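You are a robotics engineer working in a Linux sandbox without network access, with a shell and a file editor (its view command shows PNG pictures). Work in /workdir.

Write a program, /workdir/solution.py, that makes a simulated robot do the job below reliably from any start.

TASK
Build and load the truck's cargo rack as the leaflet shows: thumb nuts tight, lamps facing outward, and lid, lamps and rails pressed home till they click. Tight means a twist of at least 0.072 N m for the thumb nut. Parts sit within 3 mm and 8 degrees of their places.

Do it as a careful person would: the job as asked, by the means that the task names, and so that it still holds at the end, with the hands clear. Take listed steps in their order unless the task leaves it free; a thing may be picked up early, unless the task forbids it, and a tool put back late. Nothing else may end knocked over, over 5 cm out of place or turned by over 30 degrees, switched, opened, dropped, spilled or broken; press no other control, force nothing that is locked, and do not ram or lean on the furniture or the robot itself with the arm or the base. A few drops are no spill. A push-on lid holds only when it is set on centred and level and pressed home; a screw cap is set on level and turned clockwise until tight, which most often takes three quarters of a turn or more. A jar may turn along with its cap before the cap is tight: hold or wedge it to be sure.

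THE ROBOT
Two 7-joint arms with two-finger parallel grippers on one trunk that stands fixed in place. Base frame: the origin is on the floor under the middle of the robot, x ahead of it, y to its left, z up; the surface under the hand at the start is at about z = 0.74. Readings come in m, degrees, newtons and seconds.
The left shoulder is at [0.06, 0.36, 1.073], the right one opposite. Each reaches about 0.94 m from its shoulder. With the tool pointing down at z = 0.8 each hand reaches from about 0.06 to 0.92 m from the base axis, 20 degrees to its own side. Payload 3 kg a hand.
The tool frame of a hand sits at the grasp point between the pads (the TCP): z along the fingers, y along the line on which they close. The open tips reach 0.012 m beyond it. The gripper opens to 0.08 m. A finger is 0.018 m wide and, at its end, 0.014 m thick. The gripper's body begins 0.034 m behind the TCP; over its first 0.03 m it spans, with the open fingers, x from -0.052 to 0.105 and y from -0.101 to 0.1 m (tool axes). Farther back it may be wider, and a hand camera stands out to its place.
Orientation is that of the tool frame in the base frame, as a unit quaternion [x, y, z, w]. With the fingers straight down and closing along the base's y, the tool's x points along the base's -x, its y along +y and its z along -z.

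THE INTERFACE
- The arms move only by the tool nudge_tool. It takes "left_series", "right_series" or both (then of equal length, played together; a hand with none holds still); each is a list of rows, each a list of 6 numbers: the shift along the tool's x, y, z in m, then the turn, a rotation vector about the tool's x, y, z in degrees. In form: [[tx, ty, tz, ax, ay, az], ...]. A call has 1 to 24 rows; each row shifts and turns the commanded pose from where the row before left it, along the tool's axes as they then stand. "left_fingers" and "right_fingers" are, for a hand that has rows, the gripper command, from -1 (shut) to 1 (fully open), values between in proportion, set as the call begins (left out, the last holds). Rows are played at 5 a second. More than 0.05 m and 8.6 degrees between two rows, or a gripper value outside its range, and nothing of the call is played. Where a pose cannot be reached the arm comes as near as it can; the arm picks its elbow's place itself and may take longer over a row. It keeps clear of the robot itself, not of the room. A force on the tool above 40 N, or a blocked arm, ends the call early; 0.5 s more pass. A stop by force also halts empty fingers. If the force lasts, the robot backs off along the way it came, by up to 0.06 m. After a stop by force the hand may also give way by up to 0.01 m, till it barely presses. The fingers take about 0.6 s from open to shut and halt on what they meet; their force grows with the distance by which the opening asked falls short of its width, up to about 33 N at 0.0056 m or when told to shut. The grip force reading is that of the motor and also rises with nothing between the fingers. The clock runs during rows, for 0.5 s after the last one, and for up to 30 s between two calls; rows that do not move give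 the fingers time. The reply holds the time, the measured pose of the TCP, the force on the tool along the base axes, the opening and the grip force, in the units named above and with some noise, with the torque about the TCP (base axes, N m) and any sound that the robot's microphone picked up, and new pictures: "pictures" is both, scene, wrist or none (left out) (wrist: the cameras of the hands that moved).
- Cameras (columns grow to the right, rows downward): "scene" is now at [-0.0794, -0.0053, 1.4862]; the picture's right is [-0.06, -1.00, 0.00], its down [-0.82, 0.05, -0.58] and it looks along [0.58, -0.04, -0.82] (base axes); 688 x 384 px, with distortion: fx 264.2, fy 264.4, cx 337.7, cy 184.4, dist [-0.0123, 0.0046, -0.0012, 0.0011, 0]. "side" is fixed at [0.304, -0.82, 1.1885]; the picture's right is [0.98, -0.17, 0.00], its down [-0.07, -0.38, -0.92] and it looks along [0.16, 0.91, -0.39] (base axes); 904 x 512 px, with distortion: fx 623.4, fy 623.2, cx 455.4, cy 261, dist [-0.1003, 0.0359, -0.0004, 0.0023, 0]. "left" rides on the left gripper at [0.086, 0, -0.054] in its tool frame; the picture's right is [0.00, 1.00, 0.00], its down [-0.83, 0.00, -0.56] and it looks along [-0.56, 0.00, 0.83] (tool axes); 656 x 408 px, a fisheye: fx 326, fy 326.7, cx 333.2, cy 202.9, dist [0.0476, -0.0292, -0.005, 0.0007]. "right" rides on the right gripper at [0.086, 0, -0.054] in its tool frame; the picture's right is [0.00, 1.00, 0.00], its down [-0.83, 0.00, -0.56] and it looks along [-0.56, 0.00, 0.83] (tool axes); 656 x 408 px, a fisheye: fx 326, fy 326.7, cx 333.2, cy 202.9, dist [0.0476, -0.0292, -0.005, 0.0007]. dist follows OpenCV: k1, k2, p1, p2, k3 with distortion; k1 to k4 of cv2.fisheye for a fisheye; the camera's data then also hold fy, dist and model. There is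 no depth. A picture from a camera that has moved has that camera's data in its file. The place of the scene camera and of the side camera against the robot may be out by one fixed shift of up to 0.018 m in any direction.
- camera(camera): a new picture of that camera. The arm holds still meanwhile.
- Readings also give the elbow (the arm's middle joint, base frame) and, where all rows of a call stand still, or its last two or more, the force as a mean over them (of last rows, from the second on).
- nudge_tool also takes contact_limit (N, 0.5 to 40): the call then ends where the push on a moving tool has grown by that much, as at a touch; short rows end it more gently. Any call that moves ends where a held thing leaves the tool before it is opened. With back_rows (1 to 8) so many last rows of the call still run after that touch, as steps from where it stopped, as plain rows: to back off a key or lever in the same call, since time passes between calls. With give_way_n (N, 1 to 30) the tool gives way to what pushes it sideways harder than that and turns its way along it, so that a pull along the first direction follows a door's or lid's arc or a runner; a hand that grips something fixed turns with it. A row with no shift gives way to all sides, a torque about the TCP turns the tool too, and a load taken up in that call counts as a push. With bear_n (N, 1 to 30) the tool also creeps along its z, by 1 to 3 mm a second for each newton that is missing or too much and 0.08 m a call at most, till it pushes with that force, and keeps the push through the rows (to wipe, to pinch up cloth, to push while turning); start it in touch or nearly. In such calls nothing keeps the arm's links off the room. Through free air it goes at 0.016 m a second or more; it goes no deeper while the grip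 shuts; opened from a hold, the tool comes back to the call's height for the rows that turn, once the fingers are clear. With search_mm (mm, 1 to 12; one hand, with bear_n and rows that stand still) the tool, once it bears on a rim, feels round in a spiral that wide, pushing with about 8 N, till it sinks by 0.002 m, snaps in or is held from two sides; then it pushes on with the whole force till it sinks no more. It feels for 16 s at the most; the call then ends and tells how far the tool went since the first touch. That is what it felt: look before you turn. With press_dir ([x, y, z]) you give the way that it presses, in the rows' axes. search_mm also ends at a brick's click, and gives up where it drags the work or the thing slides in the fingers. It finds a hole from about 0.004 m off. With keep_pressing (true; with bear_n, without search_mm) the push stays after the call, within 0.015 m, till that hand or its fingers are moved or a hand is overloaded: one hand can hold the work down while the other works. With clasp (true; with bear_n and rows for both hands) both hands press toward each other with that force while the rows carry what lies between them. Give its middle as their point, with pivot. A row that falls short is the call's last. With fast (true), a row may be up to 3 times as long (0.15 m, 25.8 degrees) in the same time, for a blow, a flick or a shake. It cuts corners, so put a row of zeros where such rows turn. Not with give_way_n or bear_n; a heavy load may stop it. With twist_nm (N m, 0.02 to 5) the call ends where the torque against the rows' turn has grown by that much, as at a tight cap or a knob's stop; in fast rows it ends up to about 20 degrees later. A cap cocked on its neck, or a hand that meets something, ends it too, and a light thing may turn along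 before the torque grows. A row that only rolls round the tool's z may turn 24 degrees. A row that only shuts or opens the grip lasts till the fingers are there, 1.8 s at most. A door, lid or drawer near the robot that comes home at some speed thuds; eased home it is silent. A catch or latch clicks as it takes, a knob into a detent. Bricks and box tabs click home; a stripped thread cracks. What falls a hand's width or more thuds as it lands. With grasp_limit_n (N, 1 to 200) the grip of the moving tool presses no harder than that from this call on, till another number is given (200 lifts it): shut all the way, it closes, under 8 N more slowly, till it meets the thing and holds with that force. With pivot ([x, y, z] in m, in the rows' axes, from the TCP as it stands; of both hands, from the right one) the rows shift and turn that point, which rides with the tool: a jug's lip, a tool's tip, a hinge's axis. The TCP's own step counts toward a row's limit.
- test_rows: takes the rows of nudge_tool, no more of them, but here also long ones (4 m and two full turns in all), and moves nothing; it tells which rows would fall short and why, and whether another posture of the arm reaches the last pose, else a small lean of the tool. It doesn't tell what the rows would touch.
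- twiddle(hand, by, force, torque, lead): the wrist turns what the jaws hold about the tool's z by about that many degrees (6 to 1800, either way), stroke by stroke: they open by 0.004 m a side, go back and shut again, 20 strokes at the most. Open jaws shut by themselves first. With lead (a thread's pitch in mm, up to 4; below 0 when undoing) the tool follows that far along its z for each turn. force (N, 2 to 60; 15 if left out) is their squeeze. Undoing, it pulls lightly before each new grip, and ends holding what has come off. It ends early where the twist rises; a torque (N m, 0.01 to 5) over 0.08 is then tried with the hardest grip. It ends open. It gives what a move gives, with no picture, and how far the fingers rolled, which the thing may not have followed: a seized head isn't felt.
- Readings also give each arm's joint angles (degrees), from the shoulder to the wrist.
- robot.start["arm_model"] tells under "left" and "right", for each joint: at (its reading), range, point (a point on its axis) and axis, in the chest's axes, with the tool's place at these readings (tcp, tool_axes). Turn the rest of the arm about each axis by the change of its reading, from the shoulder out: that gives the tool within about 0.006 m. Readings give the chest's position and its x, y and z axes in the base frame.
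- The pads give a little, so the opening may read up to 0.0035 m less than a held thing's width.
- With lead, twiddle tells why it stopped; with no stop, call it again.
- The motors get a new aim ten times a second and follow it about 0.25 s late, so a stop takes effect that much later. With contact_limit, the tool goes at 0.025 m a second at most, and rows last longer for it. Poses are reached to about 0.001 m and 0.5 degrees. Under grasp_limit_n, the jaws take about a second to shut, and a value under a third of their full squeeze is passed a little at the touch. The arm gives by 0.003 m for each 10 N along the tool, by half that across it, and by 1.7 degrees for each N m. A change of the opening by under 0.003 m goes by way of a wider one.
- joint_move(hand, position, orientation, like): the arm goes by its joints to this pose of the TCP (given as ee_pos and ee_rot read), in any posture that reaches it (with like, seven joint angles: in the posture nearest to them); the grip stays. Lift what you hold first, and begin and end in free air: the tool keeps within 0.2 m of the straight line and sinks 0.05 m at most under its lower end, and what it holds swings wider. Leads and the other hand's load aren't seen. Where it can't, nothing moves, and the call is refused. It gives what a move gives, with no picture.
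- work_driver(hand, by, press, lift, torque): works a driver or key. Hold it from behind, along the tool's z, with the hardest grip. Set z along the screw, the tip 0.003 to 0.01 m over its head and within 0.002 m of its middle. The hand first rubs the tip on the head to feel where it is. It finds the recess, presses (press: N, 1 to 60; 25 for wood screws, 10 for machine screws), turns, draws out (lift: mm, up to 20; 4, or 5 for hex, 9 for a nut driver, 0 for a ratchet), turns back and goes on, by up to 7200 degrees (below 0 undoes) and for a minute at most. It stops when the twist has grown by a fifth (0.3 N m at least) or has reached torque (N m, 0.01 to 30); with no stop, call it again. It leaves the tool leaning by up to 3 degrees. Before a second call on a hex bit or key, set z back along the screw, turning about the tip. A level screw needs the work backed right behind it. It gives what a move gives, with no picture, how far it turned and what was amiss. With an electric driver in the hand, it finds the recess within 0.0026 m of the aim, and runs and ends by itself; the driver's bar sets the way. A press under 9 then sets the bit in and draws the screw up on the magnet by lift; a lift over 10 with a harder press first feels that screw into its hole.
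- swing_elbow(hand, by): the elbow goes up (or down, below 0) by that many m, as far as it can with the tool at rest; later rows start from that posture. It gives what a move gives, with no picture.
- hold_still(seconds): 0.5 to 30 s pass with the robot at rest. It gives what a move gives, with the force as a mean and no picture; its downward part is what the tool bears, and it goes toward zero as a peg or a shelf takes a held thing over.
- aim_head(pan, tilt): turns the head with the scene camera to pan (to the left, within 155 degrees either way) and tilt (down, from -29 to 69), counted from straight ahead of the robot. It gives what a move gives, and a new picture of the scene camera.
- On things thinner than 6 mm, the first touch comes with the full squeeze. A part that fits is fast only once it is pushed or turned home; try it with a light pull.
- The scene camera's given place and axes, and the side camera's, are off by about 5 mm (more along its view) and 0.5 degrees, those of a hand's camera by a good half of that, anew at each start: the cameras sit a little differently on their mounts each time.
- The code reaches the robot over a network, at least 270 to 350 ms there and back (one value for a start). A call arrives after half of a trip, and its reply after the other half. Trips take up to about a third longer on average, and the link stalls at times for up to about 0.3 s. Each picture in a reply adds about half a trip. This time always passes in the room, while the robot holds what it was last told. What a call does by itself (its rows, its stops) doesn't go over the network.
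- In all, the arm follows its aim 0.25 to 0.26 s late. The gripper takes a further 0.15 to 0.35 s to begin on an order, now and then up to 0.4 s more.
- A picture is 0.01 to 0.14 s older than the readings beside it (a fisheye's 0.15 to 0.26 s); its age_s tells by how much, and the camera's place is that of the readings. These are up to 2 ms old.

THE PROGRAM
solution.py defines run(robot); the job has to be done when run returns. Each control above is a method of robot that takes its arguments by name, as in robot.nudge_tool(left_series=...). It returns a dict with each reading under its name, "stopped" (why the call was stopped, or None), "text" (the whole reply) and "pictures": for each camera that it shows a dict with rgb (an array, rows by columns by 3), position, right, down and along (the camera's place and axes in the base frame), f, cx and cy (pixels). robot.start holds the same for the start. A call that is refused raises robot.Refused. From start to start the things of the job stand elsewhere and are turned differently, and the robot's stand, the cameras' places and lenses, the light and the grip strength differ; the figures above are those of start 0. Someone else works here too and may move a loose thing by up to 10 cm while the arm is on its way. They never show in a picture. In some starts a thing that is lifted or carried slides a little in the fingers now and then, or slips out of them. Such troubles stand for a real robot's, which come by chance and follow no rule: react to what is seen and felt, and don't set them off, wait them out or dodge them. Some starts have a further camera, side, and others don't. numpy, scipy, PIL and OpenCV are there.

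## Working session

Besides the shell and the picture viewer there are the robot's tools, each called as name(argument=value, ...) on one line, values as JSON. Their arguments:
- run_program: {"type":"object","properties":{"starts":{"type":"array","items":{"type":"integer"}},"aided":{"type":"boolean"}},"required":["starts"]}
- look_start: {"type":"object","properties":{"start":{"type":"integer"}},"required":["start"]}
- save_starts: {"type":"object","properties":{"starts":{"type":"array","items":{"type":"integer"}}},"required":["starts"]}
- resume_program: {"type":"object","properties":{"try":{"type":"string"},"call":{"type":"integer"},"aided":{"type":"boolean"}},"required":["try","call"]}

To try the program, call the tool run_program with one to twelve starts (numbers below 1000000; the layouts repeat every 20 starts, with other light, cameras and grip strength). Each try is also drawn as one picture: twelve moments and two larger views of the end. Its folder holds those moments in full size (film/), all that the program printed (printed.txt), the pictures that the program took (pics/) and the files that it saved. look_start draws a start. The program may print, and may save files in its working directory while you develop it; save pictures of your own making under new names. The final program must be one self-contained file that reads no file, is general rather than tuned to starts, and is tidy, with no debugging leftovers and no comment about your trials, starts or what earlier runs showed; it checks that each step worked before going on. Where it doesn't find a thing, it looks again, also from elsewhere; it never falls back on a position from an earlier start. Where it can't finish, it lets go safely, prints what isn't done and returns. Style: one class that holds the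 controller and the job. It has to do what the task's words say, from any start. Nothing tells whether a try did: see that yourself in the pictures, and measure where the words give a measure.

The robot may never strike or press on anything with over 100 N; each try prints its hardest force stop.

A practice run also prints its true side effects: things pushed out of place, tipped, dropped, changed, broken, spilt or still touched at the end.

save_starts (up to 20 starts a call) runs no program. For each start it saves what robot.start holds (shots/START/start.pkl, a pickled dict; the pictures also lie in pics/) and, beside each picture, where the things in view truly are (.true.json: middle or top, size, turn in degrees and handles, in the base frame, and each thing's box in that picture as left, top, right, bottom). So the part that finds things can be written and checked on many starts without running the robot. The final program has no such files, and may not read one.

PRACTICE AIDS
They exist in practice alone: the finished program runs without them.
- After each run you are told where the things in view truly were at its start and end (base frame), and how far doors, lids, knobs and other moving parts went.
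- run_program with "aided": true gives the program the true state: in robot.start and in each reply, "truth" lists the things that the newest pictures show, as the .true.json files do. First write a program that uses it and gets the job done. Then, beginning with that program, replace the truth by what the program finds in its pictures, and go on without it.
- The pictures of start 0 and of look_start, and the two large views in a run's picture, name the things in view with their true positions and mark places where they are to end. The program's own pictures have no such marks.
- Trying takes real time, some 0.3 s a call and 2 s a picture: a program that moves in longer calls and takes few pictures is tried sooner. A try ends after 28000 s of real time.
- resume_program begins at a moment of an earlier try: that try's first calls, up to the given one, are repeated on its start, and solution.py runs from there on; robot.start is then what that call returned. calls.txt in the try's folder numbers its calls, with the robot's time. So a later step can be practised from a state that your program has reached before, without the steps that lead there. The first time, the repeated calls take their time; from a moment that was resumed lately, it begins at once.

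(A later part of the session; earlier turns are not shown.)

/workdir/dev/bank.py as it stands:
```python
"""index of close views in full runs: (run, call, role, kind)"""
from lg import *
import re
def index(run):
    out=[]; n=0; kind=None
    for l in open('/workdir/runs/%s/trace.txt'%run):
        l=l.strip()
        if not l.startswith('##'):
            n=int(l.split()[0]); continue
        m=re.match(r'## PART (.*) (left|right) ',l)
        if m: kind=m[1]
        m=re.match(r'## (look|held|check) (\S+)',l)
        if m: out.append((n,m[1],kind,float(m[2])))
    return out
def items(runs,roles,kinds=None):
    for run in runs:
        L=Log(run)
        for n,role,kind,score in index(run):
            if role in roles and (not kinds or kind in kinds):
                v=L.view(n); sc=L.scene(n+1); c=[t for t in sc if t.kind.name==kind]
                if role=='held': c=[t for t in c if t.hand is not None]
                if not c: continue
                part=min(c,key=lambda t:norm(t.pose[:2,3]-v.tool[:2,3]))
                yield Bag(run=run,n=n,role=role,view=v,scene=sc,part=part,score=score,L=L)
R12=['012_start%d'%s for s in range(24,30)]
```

```bash
cd /workdir/dev; cat wrap.py x0.py x4.py which.py sm.py lg.py dv.py
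```

```text
# ======== dev wrapper
import pickle, time, traceback, os
LOG = []; LINES = []; JOB = [None]; T0 = time.time()
def fmt(a):
    if isinstance(a, (float, np.floating)): return '%.4g' % a
    if isinstance(a, np.ndarray): return '[' + ' '.join('%.3g' % x if abs(x) > 0.095 or x == 0 else '%.2f' % x for x in a.ravel()) + ']'
    return str(a)
def note(*a):
    LINES.append('      ## ' + ' '.join(fmt(x) for x in a)); open('trace.txt', 'a').write(LINES[-1] + '\n')
def state():
    j = JOB[0]
    return dict(mounts={h.name: h.camera.pose for h in j.hands}, table=j.table,
                scene=[(t.kind.name, t.pose, t.hand.name if t.hand else None, t.place) for t in j.scene])
class Spy:
    def __init__(s, robot): s.r = robot; s.start = robot.start; s.Refused = robot.Refused; s.n = 0; s.f = open('log.pkl', 'wb')
    def __getattr__(s, name):
        def call(**kw):
            st = state(); s.n += 1
            o = getattr(s.r, name)(**kw)
            hs = [h for h in ('left', 'right') if h + '_series' in kw or kw.get('hand') == h]; h = hs[0] if hs else 'left'
            known = set(s.start) | {'stopped', 'left_mean force', 'right_mean force'}
            extra = [l.replace('the force on the tool changed by as much as was asked; the commanded pose now lies on the row\'s line, as far along as the tool got', 'CONTACT') for l in o['text'].split('\n') if l.split(':')[0] not in known and 'joints allow' not in l]
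            opt = {k: (len(v) if 'series' in k else np.round(v, 2).tolist() if not isinstance(v, (str, bool)) else v) for k, v in kw.items() if v is not False and not (k == 'pictures' and v == 'none')}
            line = '%d t%.0f/%.0f %s %s' % (s.n, o.get('time', 0), time.time() - T0, name[:5], ' '.join('%s=%s' % (k.replace('_series', '').replace('left_', '').replace('right_', '')[:7], v) for k, v in opt.items()))
            if h + '_ee_pos' in o:
                line += ' -> %s F%s M%s w%.1f q3,7=%s' % (np.round(np.array(o[h + '_ee_pos']) * 1000, 1).tolist(), o.get(h + '_mean force', o[h + '_ft_force']), o[h + '_moment'], o[h + '_gripper_width'] * 1000, [round(o[h + '_joint angles'][k]) for k in (2, 6)])
            open('trace.txt', 'a').write(line.replace(', ', ',') + (' | ' + ' | '.join(extra) if extra else '') + '\n')
            pics = {c: {**p, 'rgb': cv2.imencode('.png', p['rgb'])[1]} for c, p in o['pictures'].items()}
            pickle.dump((s.n, name, kw, {**o, 'pictures': pics}, st), s.f); s.f.flush()
            return o
        return call
def run(robot):
    spy = Spy(robot); job = JOB[0] = RackBuilder(spy)
    try:
        DEV(job, robot)
    except Exception:
        print(traceback.format_exc()[-700:])
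    pickle.dump((spy.n + 1, 'end', {}, {'pictures': {}}, state()), spy.f); spy.f.close()
def DEV(job, robot):
    job.build()
def WHICH(robot):
    T = {0: (0.6218, 0.6374), 1: (0.6686, 0.4539), 2: (0.5021, 0.4587), 3: (0.5247, 0.4838), 4: (0.5999, 0.5411), 5: (0.4812, 0.652), 6: (0.6142, 0.5371), 7: (0.5973, 0.6482), 8: (0.5936, 0.5829), 9: (0.482, 0.4765), 10: (0.4961, 0.6318), 11: (0.5716, 0.4386), 12: (0.5514, 0.5325), 13: (0.6477, 0.5582), 14: (0.4813, 0.4671), 15: (0.6219, 0.5444), 16: (0.5461, 0.5283), 17: (0.6388, 0.4744), 18: (0.6081, 0.5462), 19: (0.478, 0.5588)}
    return min(T, key=lambda s: abs(T[s][0] - robot.start["left_ee_pos"][0]) + abs(T[s][1] - robot.start["right_ee_pos"][0]))
def DEV(job, robot):
    name, at = [STEPS[4], STEPS[11], STEPS[7], STEPS[0], STEPS[10], STEPS[3]][WHICH(robot) % 6]
    views = job.survey(); job.calibrate(views); job.boards = leaflets(views, job.table)
    sort = KINDS[name]
    part = discover(sort, 2 if name in ('sand ladder', 'thumb nut') else 1, views, job.scene, job.table)[0]
    height = min(sort.levels, key=lambda z: abs(job.table + z * MM - part.pose[2, 3]))
    part.pose = raised(part.pose, job.table + height * MM - part.pose[2, 3]); job.scene.append(part)
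    place = frame(np.array(at) * MM); way = job.plan(part, job.deck.pose @ place); place = place @ frame(yaw=way.turn)
    job.pick(part, way); h = way.hand; entry = sort.entry
    def seat(off=(0, 0)): return job.deck.pose @ frame((off[0] * MM, off[1] * MM, 0)) @ place @ inv(part.pose)
    def where():
        d = job.tool(h) @ part.pose
        return np.r_[(inv(job.deck.pose) @ d)[:3, 3] - place[:3, 3], untwist(inv(job.deck.pose @ place) @ d)[3:]] / spread(1, 1)
    out = open('out.txt', 'w')
    v = job.travel(h, raised(seat(), entry + 0.012), look=True); job.follow_deck([v]); job.sight_held(part, v)
    for off in ((1.5, 0), (-1.5, 0), (0, 1.5), (0, -1.5), (-2.5, 0), (0, 2.5)):
        for mode in 'ABCD':
            job.move(h, raised(seat(off), entry + 0.003)); a = where(); t = job.reading['time']; tag = ''
            goal = raised(seat(off), -0.003)
            if mode == 'A':
                job.feel(h, goal, 5)
                if where()[2] > entry / MM - 3: tag = '2nd'; job.feel(h, goal, 8)
            if mode == 'B': job.push(h, 6, 12, give_way_n=1)
            if mode == 'C':
                rows = rows_of(between(h, h.aim, goal, np.linspace(0, 1, 8))); job.nudge(h, rows, contact_limit=8, give_way_n=1)
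            if mode == 'D': job.push(h, 6, 12)
            b = where(); F = job.deck.pose[:3, :3].T @ job.reading[h.name + '_ft_force']; t = job.reading['time'] - t
            h.aim = job.tool(h); job.feel(h, raised(h.aim, entry + 0.012 - b[2] * MM), 6); h.aim = job.tool(h)
            before = job.deck.pose
            v = job.move(h, raised(seat(), entry + 0.012), look=True); job.follow_deck([v])
            print(name, mode, off, fmt(np.round(a[:2], 1)), '->', fmt(np.round(b, 1)), 'F', fmt(np.round(F, 1)), 'deck', fmt(np.round((inv(before) @ job.deck.pose @ place)[:2, 3] / MM - place[:2, 3] / MM, 1)), '%.0fs' % t, tag, file=out, flush=True)
def WHICH(robot):
    T = {0: (0.6218, 0.6374), 1: (0.6686, 0.4539), 2: (0.5021, 0.4587), 3: (0.5247, 0.4838), 4: (0.5999, 0.5411), 5: (0.4812, 0.652), 6: (0.6142, 0.5371), 7: (0.5973, 0.6482), 8: (0.5936, 0.5829), 9: (0.482, 0.4765), 10: (0.4961, 0.6318), 11: (0.5716, 0.4386), 12: (0.5514, 0.5325), 13: (0.6477, 0.5582), 14: (0.4813, 0.4671), 15: (0.6219, 0.5444), 16: (0.5461, 0.5283), 17: (0.6388, 0.4744), 18: (0.6081, 0.5462), 19: (0.478, 0.5588)}
    return min(T, key=lambda s: abs(T[s][0] - robot.start["left_ee_pos"][0]) + abs(T[s][1] - robot.start["right_ee_pos"][0]))
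"""one line per part from trace.txt"""
import sys,re,glob
def nums(s): return [float(x) for x in re.findall(r'-?\d+\.?\d*(?:e-?\d+)?',s)]
def v(a,idx): return ','.join('%.1f'%a[i] for i in idx)
for run in sys.argv[1:]:
    f=glob.glob('/workdir/runs/%s/trace.txt'%run)[0]; out=['== '+run]; n=0; sb=0
    for l in open(f):
        l=l.strip()
        if not l.startswith('##'):
            n=int(l.split()[0])
            if 'search_' in l: out[-1]+=' SEARCH'+(re.search(r'first touch: (\[.*?\])',l) or [0,''])[1].replace(' ','')
            if 'thud' in l: out[-1]+=' THUD'
            continue
        k,*r=l[3:].split(' ',1); r=r[0] if r else ''; a=nums(r)
        if k=='PART':
            m=re.match(r'(.*) (left|right) (\S+)',r); out.append('%3d %-6s %s c%.0f'%(n+1,m[1].split()[-1][:6] if 'can' not in m[1] else m[1][:5],m[2][0],float(m[3]))+(' lean' if abs(a[-2])+abs(a[-3])>1 else ''))
        elif k=='look': out[-1]+=' L%.2f'%a[0]+('(%s)'%v(a,(1,2,6)) if max(abs(a[1]),abs(a[2]),abs(a[6])/3)>1.2 else '')
        elif k=='grip': out[-1]+=' G%.1f(%s)'%(a[0],v(a,(1,2,3)))
        elif k=='deck': out[-1]+=' D%.2f'%a[0]+('(%s)'%v(a,(1,2,6)) if max(abs(a[1]),abs(a[2]),abs(a[6])*2)>1.2 else '')
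        elif k=='held': out[-1]+=' H%.2f(%s)'%(a[0],v(a,(1,3,5)))
        elif k=='at':
            if ' H' in out[-1]:
                s=' @%s%s'%(v(a,(0,1,2)),'*'*r.count('snap'))
                if not out[-1].endswith(s): out[-1]+=s
        elif k=='check': out[-1]+=' C%.2f'%a[0]+('(%s)'%v(a,(1,2,3,6)) if max(abs(a[1]),abs(a[2]),abs(a[3]),abs(a[6])/2)>1.5 else '')
        elif k=='screwed': out[-1]+=' S'+r
        elif k=='SETBACK':
            out[-1]+=' !!%d %s'%(n,r[:70]); sb+=1
            if sb>5: break
        elif k=='found' and n>6: out[-1]+=' [found %s]'%r
        elif k in('known','found','sweep'): pass
        else: out[-1]+=' %s:%s'%(k,r[:100])
    print('\n'.join(out))
"""read dev logs back into views and scenes"""
from dv import *
from rd import readlog
def tl(o,h):
    p=frame(o[h+'_ee_pos']); p[:3,:3]=Rotation.from_quat(o[h+'_ee_rot']).as_matrix(); return p
class Log:
    def __init__(s,run):
        s.L=readlog(glob.glob('/workdir/runs/%s/log.pkl'%run)[0]); s.by={l[0]:l for l in s.L}
        s.H={h:mkhand(h) for h in('left','right')}
        for h in s.H: s.H[h].camera.pose=s.L[-1][4]['mounts'][h]
    def view(s,n,h=None):
        o=s.by[n][3]; h=h or list(o['pictures'])[0]
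        p=o['pictures'][h]; p={**p,'rgb':cv2.imdecode(p['rgb'],1)}
        v=view_of({**o,'pictures':{h:p}},s.H[h]); v.rgb=p['rgb']; v.o=o; v.n=n; return v
    def scene(s,n):
        n=min(k for k in s.by if k>=n)
        return [Bag(kind=KINDS[k],model=KINDS[k].model,pose=p,hand=s.H.get(h),place=(pl+[None])[0]) for k,p,h,*pl in s.by[n][4]['scene']]
    def pics(s): return [l[0] for l in s.L if l[3]['pictures']]
"""dev helpers"""
import pickle,glob,sys,time
for f in ('p1','p2','p3','p4','p5'):
    try: exec(open('/workdir/dev/%s.py'%f).read())
    except FileNotFoundError: pass
from geo import save,sheet,label,gam
np.set_printoptions(precision=2,suppress=True,linewidth=200)
def mkhand(n): return Bag(name=n,camera=Bag(pose=MOUNT.copy()),wood=np.array([130,110,85.],np.float32))
def load(s,tags=('survey',)):
    f=glob.glob('/workdir/runs/00[67]_start%d/log.pkl'%s)[0]
    log,truth=pickle.load(open(f,'rb')); H={h:mkhand(h) for h in('left','right')}; V=[]
    for t,o in log:
        for h,p in o['pictures'].items():
            if t in tags:
                v=view_of(o,H[h]); v.rgb=p['rgb']; v.tag=t; v.o=o; V.append(v)
    return H,V,truth
STARTS=[0,1,2,3,105,106,108,112,113,115,117,119]
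def overlay(v,things,centre=None,half=None,size=400,g=0.75,scene=(),step=None):
    C=eye_pose(v); P=[]
    for t in things:
        G=seen_pose(v,t); X,_=outline(t.model,inv(G)[:3,3],step or (half/22 if half else 0.002)); c=apply(G,X)
        P.append(c[trace(v,[*things,*scene],unit(c))[1]>norm(c,axis=1)-0.0008])
    c=np.concatenate(P) if P else np.zeros((0,3))
    if half is None:
        k=size/656; im=cv2.resize(gam(v.rgb,g),None,fx=k,fy=k,interpolation=cv2.INTER_CUBIC); uv=(pixels(v,c)+.5)*k-.5
    else:
        o=apply(seen_pose(v,things[0]),things[0].model.middle) if centre is None else apply(inv(C),centre)
        a=unit(o); up=C[2,:3]; r=unit(np.cross(a,up)); d=np.cross(a,r)
        s=(np.arange(size)-size/2+.5)*2*half/size
        m=pixels(v,o+s[None,:,None]*r+s[:,None,None]*d).astype(np.float32)
        im=gam(cv2.remap(v.rgb,m[...,0],m[...,1],cv2.INTER_CUBIC),g)
        q=c*(norm(o)/(c@a))[:,None]; uv=np.c_[q@r,q@d]*size/2/half+size/2-.5
    for u in uv:
        if np.all(abs(u)<5000): cv2.circle(im,(int(u[0]*16),int(u[1]*16)),10,(0,255,0),-1,cv2.LINE_AA,4)
    return im

MODELS={'cargo rack deck':DECK,'sand ladder':LADDER,'red jerry can':CANS['red'],'green jerry can':CANS['green'],'blue jerry can':CANS['blue'],'model cool box':BOX,'model gas bottle':BOTTLE,'model fire extinguisher':EXTINGUISHER,'model tool chest':CHEST,'thumb nut':NUT,'cool box lid':LID,'model spot lamp':LAMP}
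def from_truth(t): return Bag(name=t['name'],model=MODELS[t['name']],pose=frame((*t['centre'][:2],t['foot_top_z'][0]),t['yaw']),hand=None)
```

```bash
cd /workdir; ls runs; ls runs/012_start24 runs/012_start24/film | head -50; cat dev/det.py; cat dev/t4.py; cat dev/ev.py
```

```text
002_start1
003_start0
004_start0
005_start0
006_start0
006_start1
006_start2
006_start3
007_start105
007_start106
007_start108
007_start112
007_start113
007_start115
007_start117
007_start119
008_start0
008_start1
008_start2
008_start3
009_start2
010_start0
011_start0
012_start24
012_start25
012_start26
012_start27
012_start28
012_start29
013_start0
013_start1
013_start2
013_start3
013_start4
013_start5
runs/012_start24:
calls.txt
film
film.png
log.pkl
pics
printed.txt
solution.py
trace.txt

runs/012_start24/film:
00_0s.png
01_54s.png
02_79s.png
03_120s.png
04_158s.png
05_201s.png
06_253s.png
07_318s.png
08_395s.png
09_544s.png
10_689s.png
11_840s.png
from dv import *
K=lambda model,paint,period,levels=(0,): Bag(model=model,paint=paint,period=period,levels=levels)
KINDS={'cargo rack deck':(K(DECK,'grey',360),1),'sand ladder':(K(LADDER,'orange',180,(10,)),2),'red jerry can':(K(CANS['red'],'red',360),1),'green jerry can':(K(CANS['green'],'green',360),1),'blue jerry can':(K(CANS['blue'],'blue',360),1),
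'model cool box':(K(BOX,'teal',180),1),'model gas bottle':(K(BOTTLE,'yellow',0),1),'model fire extinguisher':(K(EXTINGUISHER,'red',360),1),'thumb nut':(K(NUT,'brass',0),2),'cool box lid':(K(LID,'white',180),1),'rail':(K(RAIL,'black',180,(5,)),2),'model spot lamp':(K(LAMP,'black',360),4),'model tool chest':(K(CHEST,'tan',180),1)}
def calibrate(H,V):
    for h in H.values():
        W=[v for v in V if v.hand is h]; m=Bag(**{**vars(W[0]),'image':np.mean([w.image for w in W],0)})
        R=[]
        for y in(-5,0,5):
            for x,z in[(x,z) for x in(-3,3) for z in(-6,0,6)]:
                h.camera.pose=MOUNT@frame((x*MM,y*MM,z*MM))
                R.append((fit([(m,m.fingers[0])],[(h.camera,spread(4,0.01))],[],(12,8,5,3,2)),h.camera.pose))
        h.camera.pose=max(R,key=lambda r:r[0])[1]; h.m=m
for s in map(int,sys.argv[1:]) if sys.argv[1:] else STARTS:
    t0=time.time()
    H,V,truth=load(s); calibrate(H,V); scene=[]; table=0.74; line=[]
    for name,(kind,n) in KINDS.items():
        F=discover(kind,n,V,scene,table)
        if name=='cargo rack deck':
            deck=F[0]
            q=fit([(h.m,h.m.fingers[0]) for h in H.values()]*3+[(v,deck) for v in V],[(deck,spread((10,10,3),(0,0,5)))]+[(h.camera,spread(4,0.4)) for h in H.values()],[],(8,6,4,3,2,2))
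            table=deck.pose[2,3]; line.append('z%.1f q%.2f'%(table*1000,q))
        T=[from_truth(t) for t in truth if t['name']==name]; w=name.split()[-1][:3]+':'
        for i,f in enumerate(F[:n+1]):
            d=[(norm(f.pose[:3,3]-t.pose[:3,3])*1000,(heading(f.pose)-heading(t.pose)+180)%360-180) for t in T]
            e,a=min(d) if d else (99,0)
            if kind.period<360: a=(a+90)%180-90 if kind.paint not in('brass','yellow') else 0
            w+=' %s%.2f'%('' if i<n else '~',f.merit)+('?' if e>10 else '(%.0f)'%e if e>2.2 else '')+('<%.0f>'%a if abs(a)>5 and e<10 else '')
        if len(F)<n: w+=' MISSING'
        line.append(w); scene+=F[:n]
    print(s,'%.0fs'%(time.time()-t0),' | '.join(line),flush=True)
    pickle.dump(({h:H[h].camera.pose for h in H},[(t.kind.paint,t.pose) for t in scene]),open('det%d.pkl'%s,'wb'))
from bank import *
from collections import defaultdict
D=defaultdict(list); rng=np.random.default_rng(0)
def sight_held(part,view,scene):
    before=part.pose; turn=bool(part.kind.period)
    firm=settle(part,[before],[view],scene,spread((0.5,0.5,0.4),(0.4,0.4,0.6*turn)),4); pose=part.pose
    down=-view.tool[2,:3]
    starts=[frame(down*z*MM)@before for z in (2,4,6,8,10)]
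    slid=settle(part,starts,[view],scene,spread((0.6,0.6,2),(1,1,1*turn)),5)
    return firm,pose,slid,part.pose
for it in items(R12,('held',)):
    v,t=it.view,it.part; b=it.L.scene(it.n)[[x is t for x in it.scene].index(True)].pose; ref=t.pose
    def d(p): return np.r_[apply(p,t.model.middle)-apply(b,t.model.middle),untwist(p@inv(b))[3:]]/spread(1,1)
    t.pose=b; f,p,s,q=sight_held(t,v,it.scene)
    t.pose=frame((0,0,-4.5*MM))@b; f2,p2,s2,q2=sight_held(t,v,it.scene)
    D[t.kind.name.split()[-1]].append(np.r_[f,s-f,s2-f2,d(p),d(q),d(q2)])
    if s-f>0.03 or s2-f2<0.08 or norm(d(q2)[:3])>1.8: print(it.run,it.n,t.kind.name,'%.2f %.2f'%(f,s),d(q),'| %.2f %.2f'%(f2,s2),d(q2))
for k,r in D.items():
    r=np.array(r); m=np.median(r,0); print('%-13s'%k,m[:3],'firm',m[[3,5,7]],'slid',m[[9,11,13]],'shifted',m[[15,17,19]])
"""events by truth: what moved between calls that was not in a hand"""
from lg import *
import sys
SHORT=lambda n:n.replace('model ','').replace('cargo rack ','').replace('jerry ','')
def events(run,lo=0,hi=9999):
    L=readlog(glob.glob('/workdir/runs/%s/log.pkl'%run)[0]); last={}
    for n,name,kw,o,st in L[:-1]:
        for t in o.get('truth',[]):
            if 'deck' in t['name']:
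                c=np.array(t['centre'][:2])*1000; p=last.get('deck')
                if p is None or norm(c-p[0])>2.5 or abs(t['yaw']-p[1])>1.5:
                    last['deck']=(c,t['yaw'])
                    if lo<=n<=hi: print(' %d:deck%s%.0f'%(n,c,t['yaw']),end='')
    print()
if __name__=='__main__':
    for r in sys.argv[1:]: print(r); events(r)
```

View /workdir/start0/pics/000_scene.png

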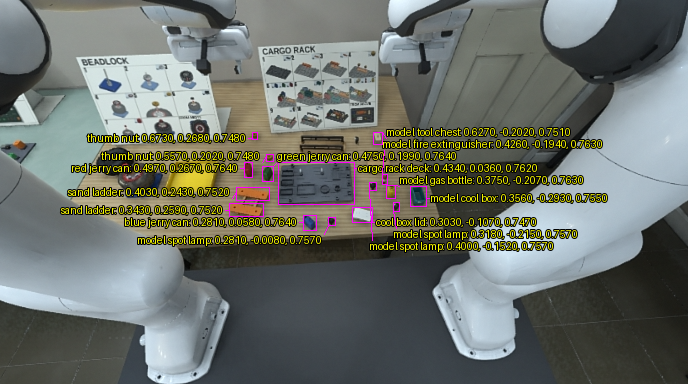

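```bash
cd /workdir/runs; grep -n -B7 -A4 "pop" 012_start2*/trace.txt | cut -c1-260 | head -60
```

```text
012_start26/trace.txt-379-217 t636/1098 nudge right=2 -> [523.3,-147.9,794.5] F[-1.7,-0.3,0.7] M[0.0,0.0,0.01] w12.3 q3,7=[11,45]
012_start26/trace.txt-380-218 t638/1100 nudge right=4 contact=5 -> [524.6,-148.1,789.5] F[-0.3,0.2,-0.4] M[-0.02,0.02,0.01] w12.3 q3,7=[10,45] | stopped in row 3 (right hand): CONTACT
012_start26/trace.txt-381-      ## at [-1.35 0.511 -6.91 -0.169 -0.254 -0.08] 
012_start26/trace.txt-382-      ## at [-1.35 0.511 -6.91 -0.169 -0.254 -0.08] 
012_start26/trace.txt-383-219 t641/1104 nudge right=10 bear_n=18 press_d=[0.0,-0.01,1.0] -> [524.2,-148.7,782.6] F[-5.14,-1.63,14.62] M[-0.04,0.14,0.03] w12.3 q3,7=[10,45] | heard: snap
012_start26/trace.txt-384-      ## at [-1.1 -0.213 -0.02 -0.181 -0.368 -0.08] snap
012_start26/trace.txt-385-      ## at [-1.1 -0.213 -0.02 -0.181 -0.368 -0.08] snap
012_start26/trace.txt:386:220 t643/1106 nudge right=2 fingers=-0.55 -> [524.4,-148.9,782.5] F[-0.15,-0.02,0.24] M[0.0,0.02,0.02] w17.2 q3,7=[10,45] | heard: pop
012_start26/trace.txt-387-221 t645/1108 nudge right=6 picture=wrist -> [524.8,-147.3,857.2] F[-0.08,0.05,0.13] M[0.0,0.03,-0.05] w17.2 q3,7=[14,42]
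012_start26/trace.txt-388-      ## SETBACK lamp the hand fell short of its goal
012_start26/trace.txt-389-222 t646/1109 nudge right=2 fingers=-0.44 -> [524.7,-147.3,857.0] F[-0.15,0.27,0.04] M[0.01,-0.05,0.0] w22.2 q3,7=[14,42]
012_start26/trace.txt-390-223 t650/1112 nudge right=14 fast=True -> [359.9,-480.5,999.1] F[0.3,-0.4,0.4] M[0.02,-0.03,0.01] w22.2 q3,7=[-10,-16]
--
012_start26/trace.txt-405-231 t704/1201 nudge right=11 fast=True picture=wrist fingers=-0.4 -> [524.1,-149.5,864.5] F[0.09,0.1,-0.12] M[0.01,0.0,0.03] w23.9 q3,7=[6,40]
012_start26/trace.txt-406-      ## look 0.4531 [-0.244 -1.04 0.00 0.00 -0.00 0.05]
012_start26/trace.txt-407-232 t706/1203 nudge right=3 -> [523.1,-149.7,807.8] F[0.1,0.4,0.0] M[0.01,-0.01,-0.01] w23.9 q3,7=[5,41]
012_start26/trace.txt-408-233 t708/1205 nudge right=6 contact=3 -> [521.9,-149.0,781.3] F[-0.5,-0.5,0.2] M[0.02,-0.01,-0.01] w23.9 q3,7=[5,42]
012_start26/trace.txt-409-234 t709/1207 nudge right=2 fingers=-1.0 -> [521.7,-148.6,781.4] F[-0.36,0.58,0.16] M[-0.06,0.04,0.08] w12.2 q3,7=[5,42] | heard: snap
012_start26/trace.txt-410-      ## grip -1.6 [-0.206 -0.352 -0.659 -0.09 -0.228 0.426]
012_start26/trace.txt-411-235 t713/1217 nudge right=12 picture=wrist -> [522.1,-151.5,804.9] F[-0.03,-0.57,-1.46] M[-0.19,0.08,-0.03] w12.9 q3,7=[5,38]
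012_start26/trace.txt:412:      ## at [0.129 -2.18 -23.5 -0.267 0.146 0.02] snappopsnap
012_start26/trace.txt-413-      ## deck 0.1575 [0.916 -0.389 0.691 0.03 -0.03 0.215]
012_start26/trace.txt-414-      ## SETBACK lamp the deck is not where it was
012_start26/trace.txt-415-      ## PART lamp left 3.585 [0.179 0.28 0.74] [-0.00 0 -90]
012_start26/trace.txt-416-236 t724/1255 nudge right=16 fast=True -> [359.9,-479.1,1000.2] F[0.3,-0.1,-4.5] M[-0.57,-0.04,0.0] w12.9 q3,7=[-15,-13]
--
012_start26/trace.txt-465-263 t870/1512 nudge left=16 fast=True picture=wrist fingers=-0.6 -> [699.6,-3.4,865.0] F[0.14,-0.11,0.08] M[-0.01,0.01,0.04] w16.5 q3,7=[99,-84]
012_start26/trace.txt-466-      ## look 0.4696 [0.856 0.421 0.00 -0.00 -0.00 -0.217]
012_start26/trace.txt-467-264 t872/1514 nudge left=3 -> [699.0,-0.3,808.1] F[0.0,0.4,-0.3] M[-0.02,-0.01,0.0] w16.5 q3,7=[105,-84]
012_start26/trace.txt-468-265 t874/1516 nudge left=5 contact=3 -> [698.1,-0.3,785.4] F[1.3,0.0,0.8] M[0.0,-0.04,0.01] w16.5 q3,7=[106,-84]
012_start26/trace.txt-469-266 t876/1518 nudge left=2 fingers=-1.0 -> [697.9,-0.5,785.3] F[0.23,0.1,0.2] M[-0.03,0.0,-0.01] w6.2 q3,7=[106,-84]
012_start26/trace.txt-470-      ## grip 0.2 [-0.342 -0.772 0.163 -0.09 0.239 -0.03]
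012_start26/trace.txt-471-267 t880/1524 nudge left=14 picture=wrist -> [597.6,-46.0,815.3] F[0.06,-0.31,-0.29] M[0.0,-0.01,0.02] w6.2 q3,7=[105,-101]
012_start26/trace.txt:472:      ## at [1.12 -0.789 -21.2 0.275 -0.249 -0.08] snappopsnap
012_start26/trace.txt-473-      ## deck 0.5008 [-0.424 -0.526 0.148 -0.00 0.00 -0.14]
012_start26/trace.txt-474-      ## held 0.3525 [0.605 0.01 -0.471 -0.09 0.177 0.203]
012_start26/trace.txt-475-268 t882/1527 nudge left=2 -> [597.2,-47.1,807.4] F[-0.5,-0.5,-1.6] M[0.05,0.02,-0.02] w6.2 q3,7=[105,-101]
012_start26/trace.txt-476-269 t883/1529 nudge left=4 contact=5 -> [598.1,-46.2,800.1] F[0.5,1.2,0.0] M[0.04,-0.04,0.0] w6.2 q3,7=[106,-101] | stopped in row 4 (left hand): CONTACT
--
012_start29/trace.txt-487-243 t804/1340 nudge right=2 -> [447.1,-183.9,794.8] F[0.2,0.2,0.1] M[-0.03,0.01,-0.01] w12.4 q3,7=[117,-21]
012_start29/trace.txt-488-244 t805/1343 nudge right=4 contact=5 -> [447.2,-184.2,788.4] F[0.5,-0.2,0.5] M[0.01,-0.03,-0.01] w12.4 q3,7=[118,-22] | stopped in row 4 (right hand): CONTACT
012_start29/trace.txt-489-      ## at [-0.159 0.02 -5.95 -0.07 -0.297 -0.09] 
012_start29/trace.txt-490-      ## at [-0.159 0.02 -5.95 -0.07 -0.297 -0.09] 
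012_start29/trace.txt-491-245 t808/1350 nudge right=10 bear_n=18 press_d=[0.0,-0.01,1.0] -> [447.5,-184.4,782.0] F[-3.34,-0.03,15.58] M[0.01,0.14,-0.03] w12.4 q3,7=[120,-22] | heard: snap
012_start29/trace.txt-492-      ## at [-0.495 -0.241 0.446 -0.07 -0.07 0.02] snap
012_start29/trace.txt-493-      ## at [-0.495 -0.241 0.446 -0.07 -0.07 0.02] snap
012_start29/trace.txt:494:246 t810/1353 nudge right=2 fingers=-0.55 -> [447.5,-184.5,782.0] F[-0.04,-0.13,0.13] M[-0.04,0.01,-0.01] w17.6 q3,7=[120,-22] | heard: pop
012_start29/trace.txt-495-247 t812/1356 nudge right=6 picture=wrist -> [447.0,-183.8,859.5] F[-0.04,-0.21,0.32] M[0.0,0.01,-0.03] w17.6 q3,7=[100,-13]
012_start29/trace.txt-496-      ## deck 0.5905 [0.458 -0.548 -0.125 -0.01 -0.00 -0.04]
012_start29/trace.txt-497-      ## check 0.5395 [0.187 -0.519 -0.471 0.01 0.01 -1.3]
012_start29/trace.txt-498-      ## PART rail right 0.07188 [0.649 -0.128 0.745] [0 0 0]
012_start29/trace.txt-499-248 t816/1361 nudge right=12 fast=True picture=wrist fingers=-0.6 -> [648.9,-128.2,860.9] F[0.53,0.12,0.04] M[0.0,-0.02,0.0] w16.5 q3,7=[131,-100]
012_start29/trace.txt-500-      ## look 0.4453 [1.41 0.02 0.00 -0.00 0.00 -0.226]
012_start29/trace.txt-501-249 t822/1369 nudge right=3 -> [649.5,-126.6,804.8] F[-0.1,0.6,0.4] M[0.0,-0.01,0.01] w16.5 q3,7=[135,-102]
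012_start29/trace.txt-502-250 t823/1370 nudge right=5 contact=3 -> [649.0,-126.7,782.8] F[0.4,-0.3,0.3] M[-0.02,0.0,0.03] w16.5 q3,7=[137,-103]
012_start29/trace.txt-503-251 t825/1371 nudge right=2 fingers=-1.0 -> [648.9,-126.7,782.7] F[0.09,0.09,0.09] M[-0.01,-0.04,0.0] w6.1 q3,7=[137,-103]
012_start29/trace.txt-504-      ## grip 0.1 [0.241 -0.298 -2.47 0.162 0.01 -0.222]
012_start29/trace.txt-505-252 t829/1376 nudge right=13 picture=wrist -> [571.7,-73.9,811.2] F[0.29,0.05,-0.32] M[0.04,0.01,-0.02] w6.1 q3,7=[132,-90]
012_start29/trace.txt:506:      ## at [-0.173 -0.07 -19.4 0.284 -0.03 -0.03] snappop
012_start29/trace.txt-507-      ## deck 0.4949 [-0.276 0.18 0.01 0.00 0.00 0.07]
```

```bash
cd /workdir/runs; grep -n "PART thumb" 012_start27/trace.txt; awk '/PART thumb/{c++} c==1' 012_start27/trace.txt | cut -c1-230 | (head -30; echo ...; tail -16)
```

```text
64:      ## PART thumb nut left 3.608 [0.478 0.199 0.74] [0.00 0 60]
125:      ## PART thumb nut left 3.616 [0.635 0.257 0.74] [0.00 0 60]
      ## PART thumb nut left 3.608 [0.478 0.199 0.74] [0.00 0 60]
26 t104/432 nudge left=9 picture=wrist fingers=-0.2 -> [478.3,201.3,866.1] F[-0.23,-0.11,-0.2] M[-0.01,-0.02,-0.01] w32.0 q3,7=[22,-42]
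      ## look 0.6425 [-0.463 0.519 -0.00 0.00 0.00 0.00]
27 t106/434 nudge left=3 -> [477.5,202.2,808.4] F[0.1,0.9,1.1] M[-0.03,0.0,0.01] w32.0 q3,7=[16,-35]
28 t109/436 nudge left=11 contact=3 -> [477.2,198.9,756.3] F[-0.3,0.0,-0.3] M[0.0,0.0,0.0] w32.0 q3,7=[10,-30]
29 t111/437 nudge left=2 fingers=-1.0 -> [477.1,199.0,756.0] F[-0.06,0.19,-0.22] M[0.03,0.0,0.01] w21.0 q3,7=[10,-29]
      ## grip -0.8 [0.07 0.481 -0.184 0.126 0.192 0.03]
30 t115/443 nudge left=16 picture=wrist -> [620.7,96.7,814.3] F[0.06,-0.03,-0.55] M[0.03,0.02,0.0] w21.0 q3,7=[16,-23]
      ## at [-1.77 0.928 -26.3 0.106 -0.05 -0.136] 
      ## deck 0.595 [-0.01 0.473 0.02 -0.01 -0.01 0.04]
      ## held 0.378 [-0.923 0.00 -0.18 0.09 0.152 -0.00]
31 t116/445 nudge left=2 -> [619.6,98.7,803.7] F[0.1,0.0,-0.2] M[0.0,0.02,-0.04] w21.0 q3,7=[16,-23]
32 t118/447 nudge left=4 contact=5 -> [620.5,97.9,792.2] F[0.9,-1.1,-1.0] M[0.01,-0.01,-0.01] w21.0 q3,7=[16,-23] | stopped in row 4 (left hand): CONTACT
      ## at [-1.38 0.97 -4.36 0.03 0.07 -0.155] 
      ## at [-1.38 0.97 -4.36 0.03 0.07 -0.155] 
33 t120/449 nudge left=2 fingers=-0.28 -> [619.5,97.8,792.3] F[0.27,0.09,0.02] M[-0.04,0.01,0.01] w29.4 q3,7=[16,-23]
      ## sweep -58.92 61.08 -202.9
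34 t121/450 nudge left=2 -> [620.0,96.9,792.3] F[0.1,1.0,-0.3] M[0.0,-0.02,0.02] w29.4 q3,7=[16,-23]
35 t124/452 nudge left=6 fingers=-0.28 -> [620.3,97.4,792.0] F[0.3,-0.4,0.1] M[-0.02,0.0,-0.01] w29.4 q3,7=[-8,80]
36 t126/453 nudge left=2 fingers=-1.0 -> [619.6,97.6,791.8] F[-0.36,0.09,0.03] M[0.02,0.07,0.01] w21.3 q3,7=[-8,80]
37 t127/455 nudge left=1 -> [619.6,97.6,791.8] F[0.3,-2.7,2.1] M[0.06,0.01,0.01] w21.3 q3,7=[-8,80]
38 t131/461 nudge left=14 twist_n=0.1 -> [619.4,97.8,791.5] F[0.6,1.0,0.2] M[-0.03,0.04,-0.02] w21.3 q3,7=[40,-150]
39 t136/465 nudge left=13 fingers=-0.28 -> [620.0,96.8,791.9] F[0.8,0.1,-0.3] M[-0.02,0.02,-0.01] w29.6 q3,7=[-8,80]
40 t138/466 nudge left=2 fingers=-1.0 -> [620.0,97.2,790.9] F[-0.57,0.32,0.12] M[-0.02,-0.01,-0.05] w21.1 q3,7=[-8,80]
41 t139/468 nudge left=1 -> [619.6,97.3,790.9] F[2.2,0.9,0.2] M[-0.01,0.0,0.0] w21.1 q3,7=[-8,80]
42 t142/475 nudge left=14 twist_n=0.1 -> [618.4,97.3,790.1] F[0.3,0.1,0.6] M[0.06,-0.12,-0.02] w21.1 q3,7=[41,-150]
43 t146/477 nudge left=13 fingers=-0.28 -> [620.0,97.6,791.6] F[0.5,-0.6,-0.4] M[-0.02,-0.03,0.02] w29.3 q3,7=[-8,81]
44 t148/479 nudge left=2 fingers=-1.0 -> [619.7,97.6,791.5] F[-0.17,0.12,0.17] M[0.03,0.03,0.02] w21.0 q3,7=[-8,80]
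45 t149/480 nudge left=1 -> [619.7,97.6,791.5] F[-1.1,0.0,2.8] M[-0.01,0.01,-0.02] w21.0 q3,7=[-8,80]
46 t154/488 nudge left=14 twist_n=0.1 -> [619.5,97.1,791.3] F[-0.2,0.3,-0.3] M[0.09,-0.06,-0.03] w20.9 q3,7=[41,-150]
...
62 t197/538 nudge left=14 twist_n=0.1 -> [619.7,97.3,788.2] F[0.3,2.2,0.2] M[-0.02,0.02,0.02] w21.3 q3,7=[41,-149]
63 t200/540 nudge left=12 fingers=-0.28 -> [619.2,97.2,788.1] F[-0.8,-0.3,0.6] M[0.05,-0.03,-0.04] w29.0 q3,7=[-7,81]
64 t202/543 nudge left=2 fingers=-1.0 -> [619.5,97.6,788.4] F[0.41,0.06,0.39] M[-0.01,0.02,-0.02] w20.7 q3,7=[-7,81]
65 t203/544 nudge left=1 -> [619.5,97.6,788.4] F[0.0,0.7,3.1] M[0.0,0.0,-0.04] w20.7 q3,7=[-7,81]
66 t207/552 nudge left=14 twist_n=0.1 -> [619.0,97.1,787.8] F[-0.2,-2.5,1.7] M[-0.02,0.01,-0.03] w20.6 q3,7=[41,-149]
67 t211/555 nudge left=13 fingers=-0.28 -> [619.6,97.4,787.3] F[0.5,-0.1,0.0] M[0.0,-0.03,0.01] w28.9 q3,7=[-6,82]
68 t213/557 nudge left=2 fingers=-1.0 -> [619.4,97.4,787.4] F[-0.26,0.35,0.08] M[-0.02,0.01,0.0] w21.0 q3,7=[-6,82]
69 t214/559 nudge left=1 -> [619.5,97.4,787.4] F[-3.2,1.3,3.0] M[0.01,0.02,-0.02] w21.0 q3,7=[-6,82]
70 t216/562 nudge left=14 twist_n=0.1 -> [619.7,97.2,787.3] F[1.5,-0.7,-0.5] M[0.08,-0.01,0.02] w21.0 q3,7=[7,24] | stopped in row 5 (left hand): the torque grew by the amount asked; the commanded pose is now the measured one
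71 t218/567 nudge left=12 twist_n=0.14 -> [619.6,96.7,787.3] F[0.1,0.5,1.0] M[-0.06,-0.07,-0.04] w20.9 q3,7=[8,16] | stopped in row 5 (left hand): the torque grew by the amount asked; the commanded pose is now the measured one
72 t220/568 nudge left=12 twist_n=0.14 -> [619.6,96.6,787.3] F[-0.5,0.7,-0.3] M[-0.04,-0.01,-0.09] w20.9 q3,7=[9,16] | stopped in row 2 (left hand): the torque grew by the amount asked; the commanded pose is now the measured one
      ## screwed 2180 
73 t221/570 nudge left=2 fingers=-0.36 -> [619.5,96.6,787.4] F[-0.1,0.07,0.14] M[0.01,0.03,0.0] w26.1 q3,7=[8,16]
74 t224/572 nudge left=6 picture=wrist -> [619.8,97.9,865.3] F[-0.26,0.23,0.56] M[-0.02,0.01,0.02] w26.1 q3,7=[10,15]
      ## deck 0.6966 [-0.02 -2.56 0.07 -0.04 -0.01 -2.53]
      ## check 0.3883 [0.666 0.08 -0.77 0.01 0.03 0.07]
```

```bash
cd /workdir/dev; python3 sm.py 012_start24 012_start27 012_start29 | cut -c1-210; grep -h "screwed" ../runs/01[012]*/trace.txt; cat ../runs/012_start24/printed.txt | head
```

```text
== 012_start24
  7 ladder l c3 L0.77 G-0.7(-0.0,-1.1,0.3) D0.58 H0.51(-0.4,-0.1,-0.1) @-0.2,-0.5,0.4 D0.66 C0.72
 17 ladder l c15 lean L0.78 G-0.8(0.2,-1.1,1.6) D0.70 H0.67(0.2,-0.5,0.1) @0.7,0.7,-2.1 D0.65 C0.46
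 26 nut    l c4 L0.58 G-0.7(0.4,0.2,-0.5) D0.66 H0.19(-0.4,-0.4,-0.1) @-0.3,-0.9,-3.8 S2178 D0.64(-0.9,-2.4,-2.0) C0.42
 75 nut    l c4 L0.61 G-0.9(-0.3,-0.6,0.1) D0.56 H0.27(-0.6,-0.1,0.1) @-0.3,-0.1,-3.7 S2195 D0.67(-3.9,3.2,-6.8) C0.46
124 blue   r c3 L0.70 G0.0(0.9,1.5,-0.1) D0.59(0.7,-0.5,-0.7) H0.26(1.0,0.9,-0.3) @-0.5,-0.1,-9.3 SEARCH[-0.0017,0.0013,-0.0015] @-1.4,1.5,0.2 D0.65 C0.44
135 green  l c2 L0.63 G0.3(1.0,-1.3,-0.8) D0.52 H0.34(-0.3,-0.9,-0.1) @0.2,1.0,-0.2 D0.65 C0.40
145 red c  l c2 L0.70 G0.1(0.1,0.2,-0.8) D0.63 H0.30(-0.5,-0.8,0.0) @-0.0,-0.2,-0.3 D0.67 C0.45
155 box    l c2 L0.35 G0.3(0.7,-1.0,0.9) D0.69 H0.18(1.2,-0.4,-0.7) @-0.8,-0.0,-10.9 SEARCH[-0.0018,0.0069,-0.0083] @5.5,-2.6,-2.3 D0.65(-4.9,-3.5,1.1) C0.33(0.3,0.5,-1.6,-0.2)
165 lid    r c7 L0.77 G-1.2(0.9,-0.4,0.6) D0.57 H0.27(0.5,-0.6,-0.6) @0.5,0.5,-1.1 @-0.3,-0.0,0.2* D0.63 C0.57
176 chest  r c8 !!176 tool chest the hand fell short of its goal D0.56
185 chest  r c8 L0.64 G-0.4(-0.6,0.4,0.5) D0.50(-1.3,-0.0,0.1) H0.11(-0.2,-0.8,-0.2) @-0.4,-0.3,-0.4 D0.66 C0.58
196 exting r c1 L0.58 G-0.9(-0.5,-0.5,-1.6) D0.60 H0.30(-0.5,0.0,0.1) @-0.1,-0.2,-9.5 SEARCH[-0.0044,0.0042,-0.0011] @-6.3,-1.4,2.0 D0.66(-2.8,-2.5,-1.6) C0.41
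206 bottle r c0 L0.59 G-0.4(0.9,1.4,-0.3) D0.66 H0.32(-0.1,-0.4,-0.1) @-0.3,-0.5,-0.2 D0.63 C0.45(0.5,1.6,1.6,0.0)
215 lamp   r c3 L0.61 G-1.2(-0.2,0.8,-1.6) D0.59 H0.49(-0.4,-0.0,-0.1) @-0.1,0.9,-7.0 SEARCH[-0.0003,-0.0009,-0.0065] @-0.1,0.0,-0.1* D0.64(0.6,-1.4,0.3) C0.53
225 lamp   r c3 L0.56 G-1.5(0.4,0.2,0.4) D0.45 H0.45(-0.7,-0.2,-0.0) @-0.6,-0.1,0.1* D0.63 C0.54
234 lamp   r c3 L0.55(-1.3,-1.1,-0.8) G-1.3(-1.1,0.2,1.1) D0.55 H0.45(-0.3,-0.1,-0.0) @0.7,-0.2,-6.9 @1.2,0.5,0.4* D0.64 C0.47
244 lamp   r c9 L0.65 G-1.0(-0.4,-0.7,-2.4) D0.48 H0.42(-0.5,-0.2,-0.1) @-0.1,-0.8,-7.2 SEARCH[-0.0008,-0.0004,-0.0064] @-0.2,-0.4,0.3* D0.62 C0.44
254 rail   r c0 L0.44(2.0,-0.3,-0.2) G0.1(0.6,0.4,-0.3) D0.49 H0.35(-0.3,-0.9,0.1) @-0.9,0.2,-5.5 @-1.2,0.0,1.0* D0.61 C0.51
264 rail   l c8 L0.48(1.3,-0.1,-0.1) G0.2(0.1,-0.8,1.4) D0.60 H0.35(0.7,-1.3,0.3) @0.6,-0.0,-5.7 @0.3,0.2,0.9* D0.64 C0.48
== 012_start27
  7 ladder l c3 L0.78 G-1.0(-0.4,1.0,1.4) D0.63 H0.52(-0.0,-0.0,0.1) @1.0,-0.3,0.1 D0.70 C0.74
 17 ladder l c6 L0.77 G-0.9(1.5,0.8,-0.2) D0.65 H0.52(-0.2,0.2,-0.4) @-0.9,0.2,-2.5 D0.69 C0.48
 26 nut    l c4 L0.64 G-0.8(0.1,0.5,-0.2) D0.59 H0.38(-0.9,-0.2,0.2) @-1.4,1.0,-4.4 S2180 D0.70(-0.0,-2.6,-2.5) C0.39
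 75 nut    l c4 L0.59 G-0.7(0.2,1.6,-1.5) D0.65 H0.38(-0.5,0.3,0.2) @-0.1,0.1,-4.4 S2192 D0.14(-7.2,0.4,-4.7) !!123 thumb nut the deck is not where it was D0.20(-6.2,-5.8,-6.9) !!131 thumb nut the deck is not w
132 blue   l c0 L0.56 G-0.3(-1.6,0.2,1.3) D0.12(0.2,-6.0,-4.2) !!137 blue can the deck is not where it was D0.20(-6.2,-5.8,-6.8) !!147 blue can the deck is not where it was
148 green  l c0 L0.59 G-0.3(0.6,-1.2,0.1) D0.14(-5.0,-5.9,-4.8) !!153 green can the deck is not where it was D0.19(-6.3,-5.8,-6.7) !!163 green can the deck is not where it was
== 012_start29
  7 ladder l c3 L0.77 G-0.9(-0.3,0.7,-0.9) D0.58 H0.46(-0.3,0.1,0.1) @0.7,-0.4,-22.0 SEARCH[0.0019,0.0047,-0.0009] @4.0,2.0,1.3 D0.47(-3.5,0.6,-1.2) C0.66(1.6,-0.4,-0.1,-0.6)
 18 ladder l c13 L0.74 G-0.9(-1.0,0.5,-0.7) D0.60 H0.45(-0.5,0.1,-0.1) @0.9,1.0,-3.8 D0.65 C0.44
 27 nut    l c4 L0.62 G-1.0(0.2,-0.3,0.2) D0.59 H0.19(-0.6,-0.3,-0.1) @-0.9,0.3,-4.7 S2181 D0.61(-2.8,-2.9,-3.0) C0.38
 76 nut    l c4 L0.61 G-0.9(-0.2,0.6,0.7) !!80 thumb nut stopped in row 9 (left hand): the held thing left the tool;  D0.63
 89 nut    l c4 L0.33 G0.4(-0.5,-0.3,0.1) D0.56 H0.17(-1.0,-0.2,0.1) @-0.0,0.9,-10.7 SEARCH[0.0069,0.0039,-0.0086] @4.4,7.6,-1.8 !!105 thumb nut the nut is not on its stud
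106 blue   l c0 L0.61 G-0.3(0.8,0.4,-0.1) D0.21(-6.7,0.3,1.3) !!110 blue can the deck is not where it was D0.44(-6.4,16.9,0.8) [found thumb nut 0.2335 [0.49 -0.08 0.74] 2.12]
121 blue   l c0 L0.62 G-0.2(0.6,0.0,-0.4) D0.56 H0.29(-0.1,-0.3,0.1) @-0.4,0.7,-0.2 D0.64 C0.41
131 green  l c2 L0.63 G0.2(-0.0,0.1,-0.2) D0.53 H0.35(-0.8,-0.3,0.1) @-0.3,0.3,-0.2 D0.61 C0.36
140 red c  r c2 L0.61 G0.1(-0.7,0.1,-0.9) D0.53 H0.31(-0.1,-0.1,-0.2) @0.3,-0.3,-0.2 D0.62 C0.41
150 box    r c1 L0.36 G0.1(0.0,0.0,-0.4) D0.54 H0.23(-0.2,0.1,0.3) @0.1,0.5,-0.4 D0.55 C0.36
159 lid    r c5 lean L0.71 G-0.6(-0.1,0.3,-1.1) D0.54 H0.28(0.7,-0.0,-0.5) @-0.1,-0.3,-0.1* D0.54 C0.56
168 chest  r c7 L0.57 G-21.5(-0.4,0.6,-0.7) !!171 tool chest the fingers did not get the tool chest D0.56 [found thumb nut 0.2065 [0.588 0.297 0.74] 131.4] [found tool chest 0.5659 [0.471 -0.393 0.74] 46.89]
180 chest  r c5 L0.52 G-0.4(0.2,-0.2,-0.6) D0.51 H0.26(0.8,-0.2,-0.1) @-0.6,0.4,-0.4 D0.62 C0.58(0.5,0.5,3.0,-0.0)
190 exting r c1 L0.46 G-0.8(0.2,-0.3,-0.3) D0.51 H0.26(-0.2,0.3,-0.1) @-0.4,0.3,0.7 D0.56 C0.41
199 bottle r c0 L0.54 G-0.4(-0.2,0.3,-1.1) D0.59 H0.18(0.4,0.7,-0.1) @-0.0,-0.2,-8.1 SEARCH[-0.0035,0.0005,-0.0005] @-0.0,2.9,-1.2 D0.59(0.6,-3.8,0.1) C0.38(-0.8,0.0,1.7,1.7)
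209 lamp   r c3 L0.57 G-1.1(-0.8,1.0,-2.3) D0.60 H0.50(-0.2,0.0,-0.1) @-0.7,-0.3,-0.2* D0.61 C0.54
218 lamp   r c3 L0.60 G-1.4(-0.6,-0.5,0.1) D0.47 H0.50(0.5,0.2,-0.2) @-0.1,-0.1,-0.3* D0.55 C0.48
227 lamp   r c3 L0.62 G-1.3(0.8,0.1,-0.4) D0.55 H0.46(-0.3,0.1,-0.1) @-0.1,-0.1,-0.2* D0.59 C0.51
237 lamp   r c2 L0.60 G-1.4(0.7,-0.7,-0.1) D0.46 H0.48(-0.1,0.2,-0.2) @-0.2,0.0,-6.0 @-0.5,-0.2,0.4* D0.59 C0.54
248 rail   r c0 L0.45(1.4,0.0,-0.2) G0.1(0.2,-0.3,-2.5) D0.49 H0.40(-0.5,-1.5,0.5) @-1.0,-0.1,-6.8 @-1.0,-0.4,-0.6* !!257 rail the hand fell short of its goal D0.49 [found thumb nut 0.2201 [0.588 0.295 0.74] 14
266 rail   r c0 L0.51 G0.4(0.7,-0.0,0.5) D0.38(0.2,9.8,-0.5) H0.41(0.3,-0.3,-0.1) @0.2,0.0,-9.0 SEARCH[-0.0001,-0.0004,-0.0066] @0.6,-0.2,-2.2* @0.5,-0.7,-2.1* @0.4,-1.3,-1.9* !!278 rail the hand fell short of 
      ## screwed 2178 
      ## screwed 2195 
      ## screwed 1554 
      ## screwed 2177 
      ## screwed 2177 
      ## screwed 2181 
      ## screwed 2180 
      ## screwed 2192 
      ## screwed 2156 
      ## screwed 2182 
      ## screwed 2181 
tool chest: the hand fell short of its goal
```

```bash
cd /workdir/dev; time python3 det.py 0 1 105 106 113 119
```

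```text
0 60s z739.6 q0.63 | dec: 0.69 | lad: 0.67 0.63 | can: 0.60 ~0.32? | can: 0.62 ~0.38? | can: 0.67 ~0.22? | box: 0.45(2) | bot: 0.52(2) ~0.24? | ext: 0.47 | nut: 0.59 0.57 ~0.21? | lid: 0.74 ~0.39? | rai: 0.49? 0.48? ~0.36? | lam: 0.54 0.49? 0.49 0.48 ~0.38? | che: 0.31 ~0.21?
1 52s z739.9 q0.59 | dec: 0.66 | lad: 0.65 0.62 | can: 0.55(2) ~0.28? | can: 0.55 ~0.35? | can: 0.64 ~0.20? | box: 0.47 ~0.21? | bot: 0.53 ~0.24? | ext: 0.44<6> ~0.20? | nut: 0.58 0.49 ~0.20? | lid: 0.77 ~0.38? | rai: 0.47? 0.42? | lam: 0.57 0.50 0.48? 0.44 ~0.34? | che: 0.61
105 48s z740.3 q0.63 | dec: 0.65 | lad: 0.66 0.65 | can: 0.61 ~0.30? | can: 0.63 ~0.37? | can: 0.63 | box: 0.49 | bot: 0.53 ~0.24? | ext: 0.56<8> ~0.22? | nut: 0.51 0.48 | lid: 0.74 ~0.42? | rai: 0.52? 0.50? | lam: 0.61 0.56 0.54 0.50? ~0.37? | che: 0.54 ~0.24?
106 53s z740.5 q0.61 | dec: 0.66 ~0.22? | lad: 0.66(2) 0.64(2) | can: 0.61 ~0.28? | can: 0.65 ~0.34? | can: 0.65(2) | box: 0.48(2) | bot: 0.52 ~0.26? | ext: 0.58 ~0.25? | nut: 0.42 0.38 ~0.21? | lid: 0.73 ~0.40? | rai: 0.52? 0.51? ~0.42? | lam: 0.61 0.56 0.54 0.37? ~0.26? | che: 0.60 ~0.22?
113 43s z739.8 q0.66 | dec: 0.71 | lad: 0.71 0.67 | can: 0.69 ~0.33? | can: 0.68 ~0.38? | can: 0.66 ~0.22? | box: 0.52 | bot: 0.56 ~0.27? | ext: 0.55 ~0.21? | nut: 0.64 0.39 ~0.21? | lid: 0.77 ~0.40? | rai: 0.55? 0.49? ~0.20? | lam: 0.66 0.61 0.53 0.53? ~0.41? | che: 0.63 ~0.23?
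119 52s z740.2 q0.66 | dec: 0.65 | lad: 0.69 0.67 | can: 0.65(2) ~0.32? | can: 0.67 ~0.35? | can: 0.63 | box: 0.49 | bot: 0.51 ~0.25? | ext: 0.51 ~0.21? | nut: 0.62 0.46 ~0.20? | lid: 0.71 ~0.38? | rai: 0.50? 0.45? ~0.20? | lam: 0.58 0.56 0.56 0.54? ~0.30? | che: 0.55 ~0.25?
real	5m10.056s
user	8m15.073s
sys	0m1.526s
```

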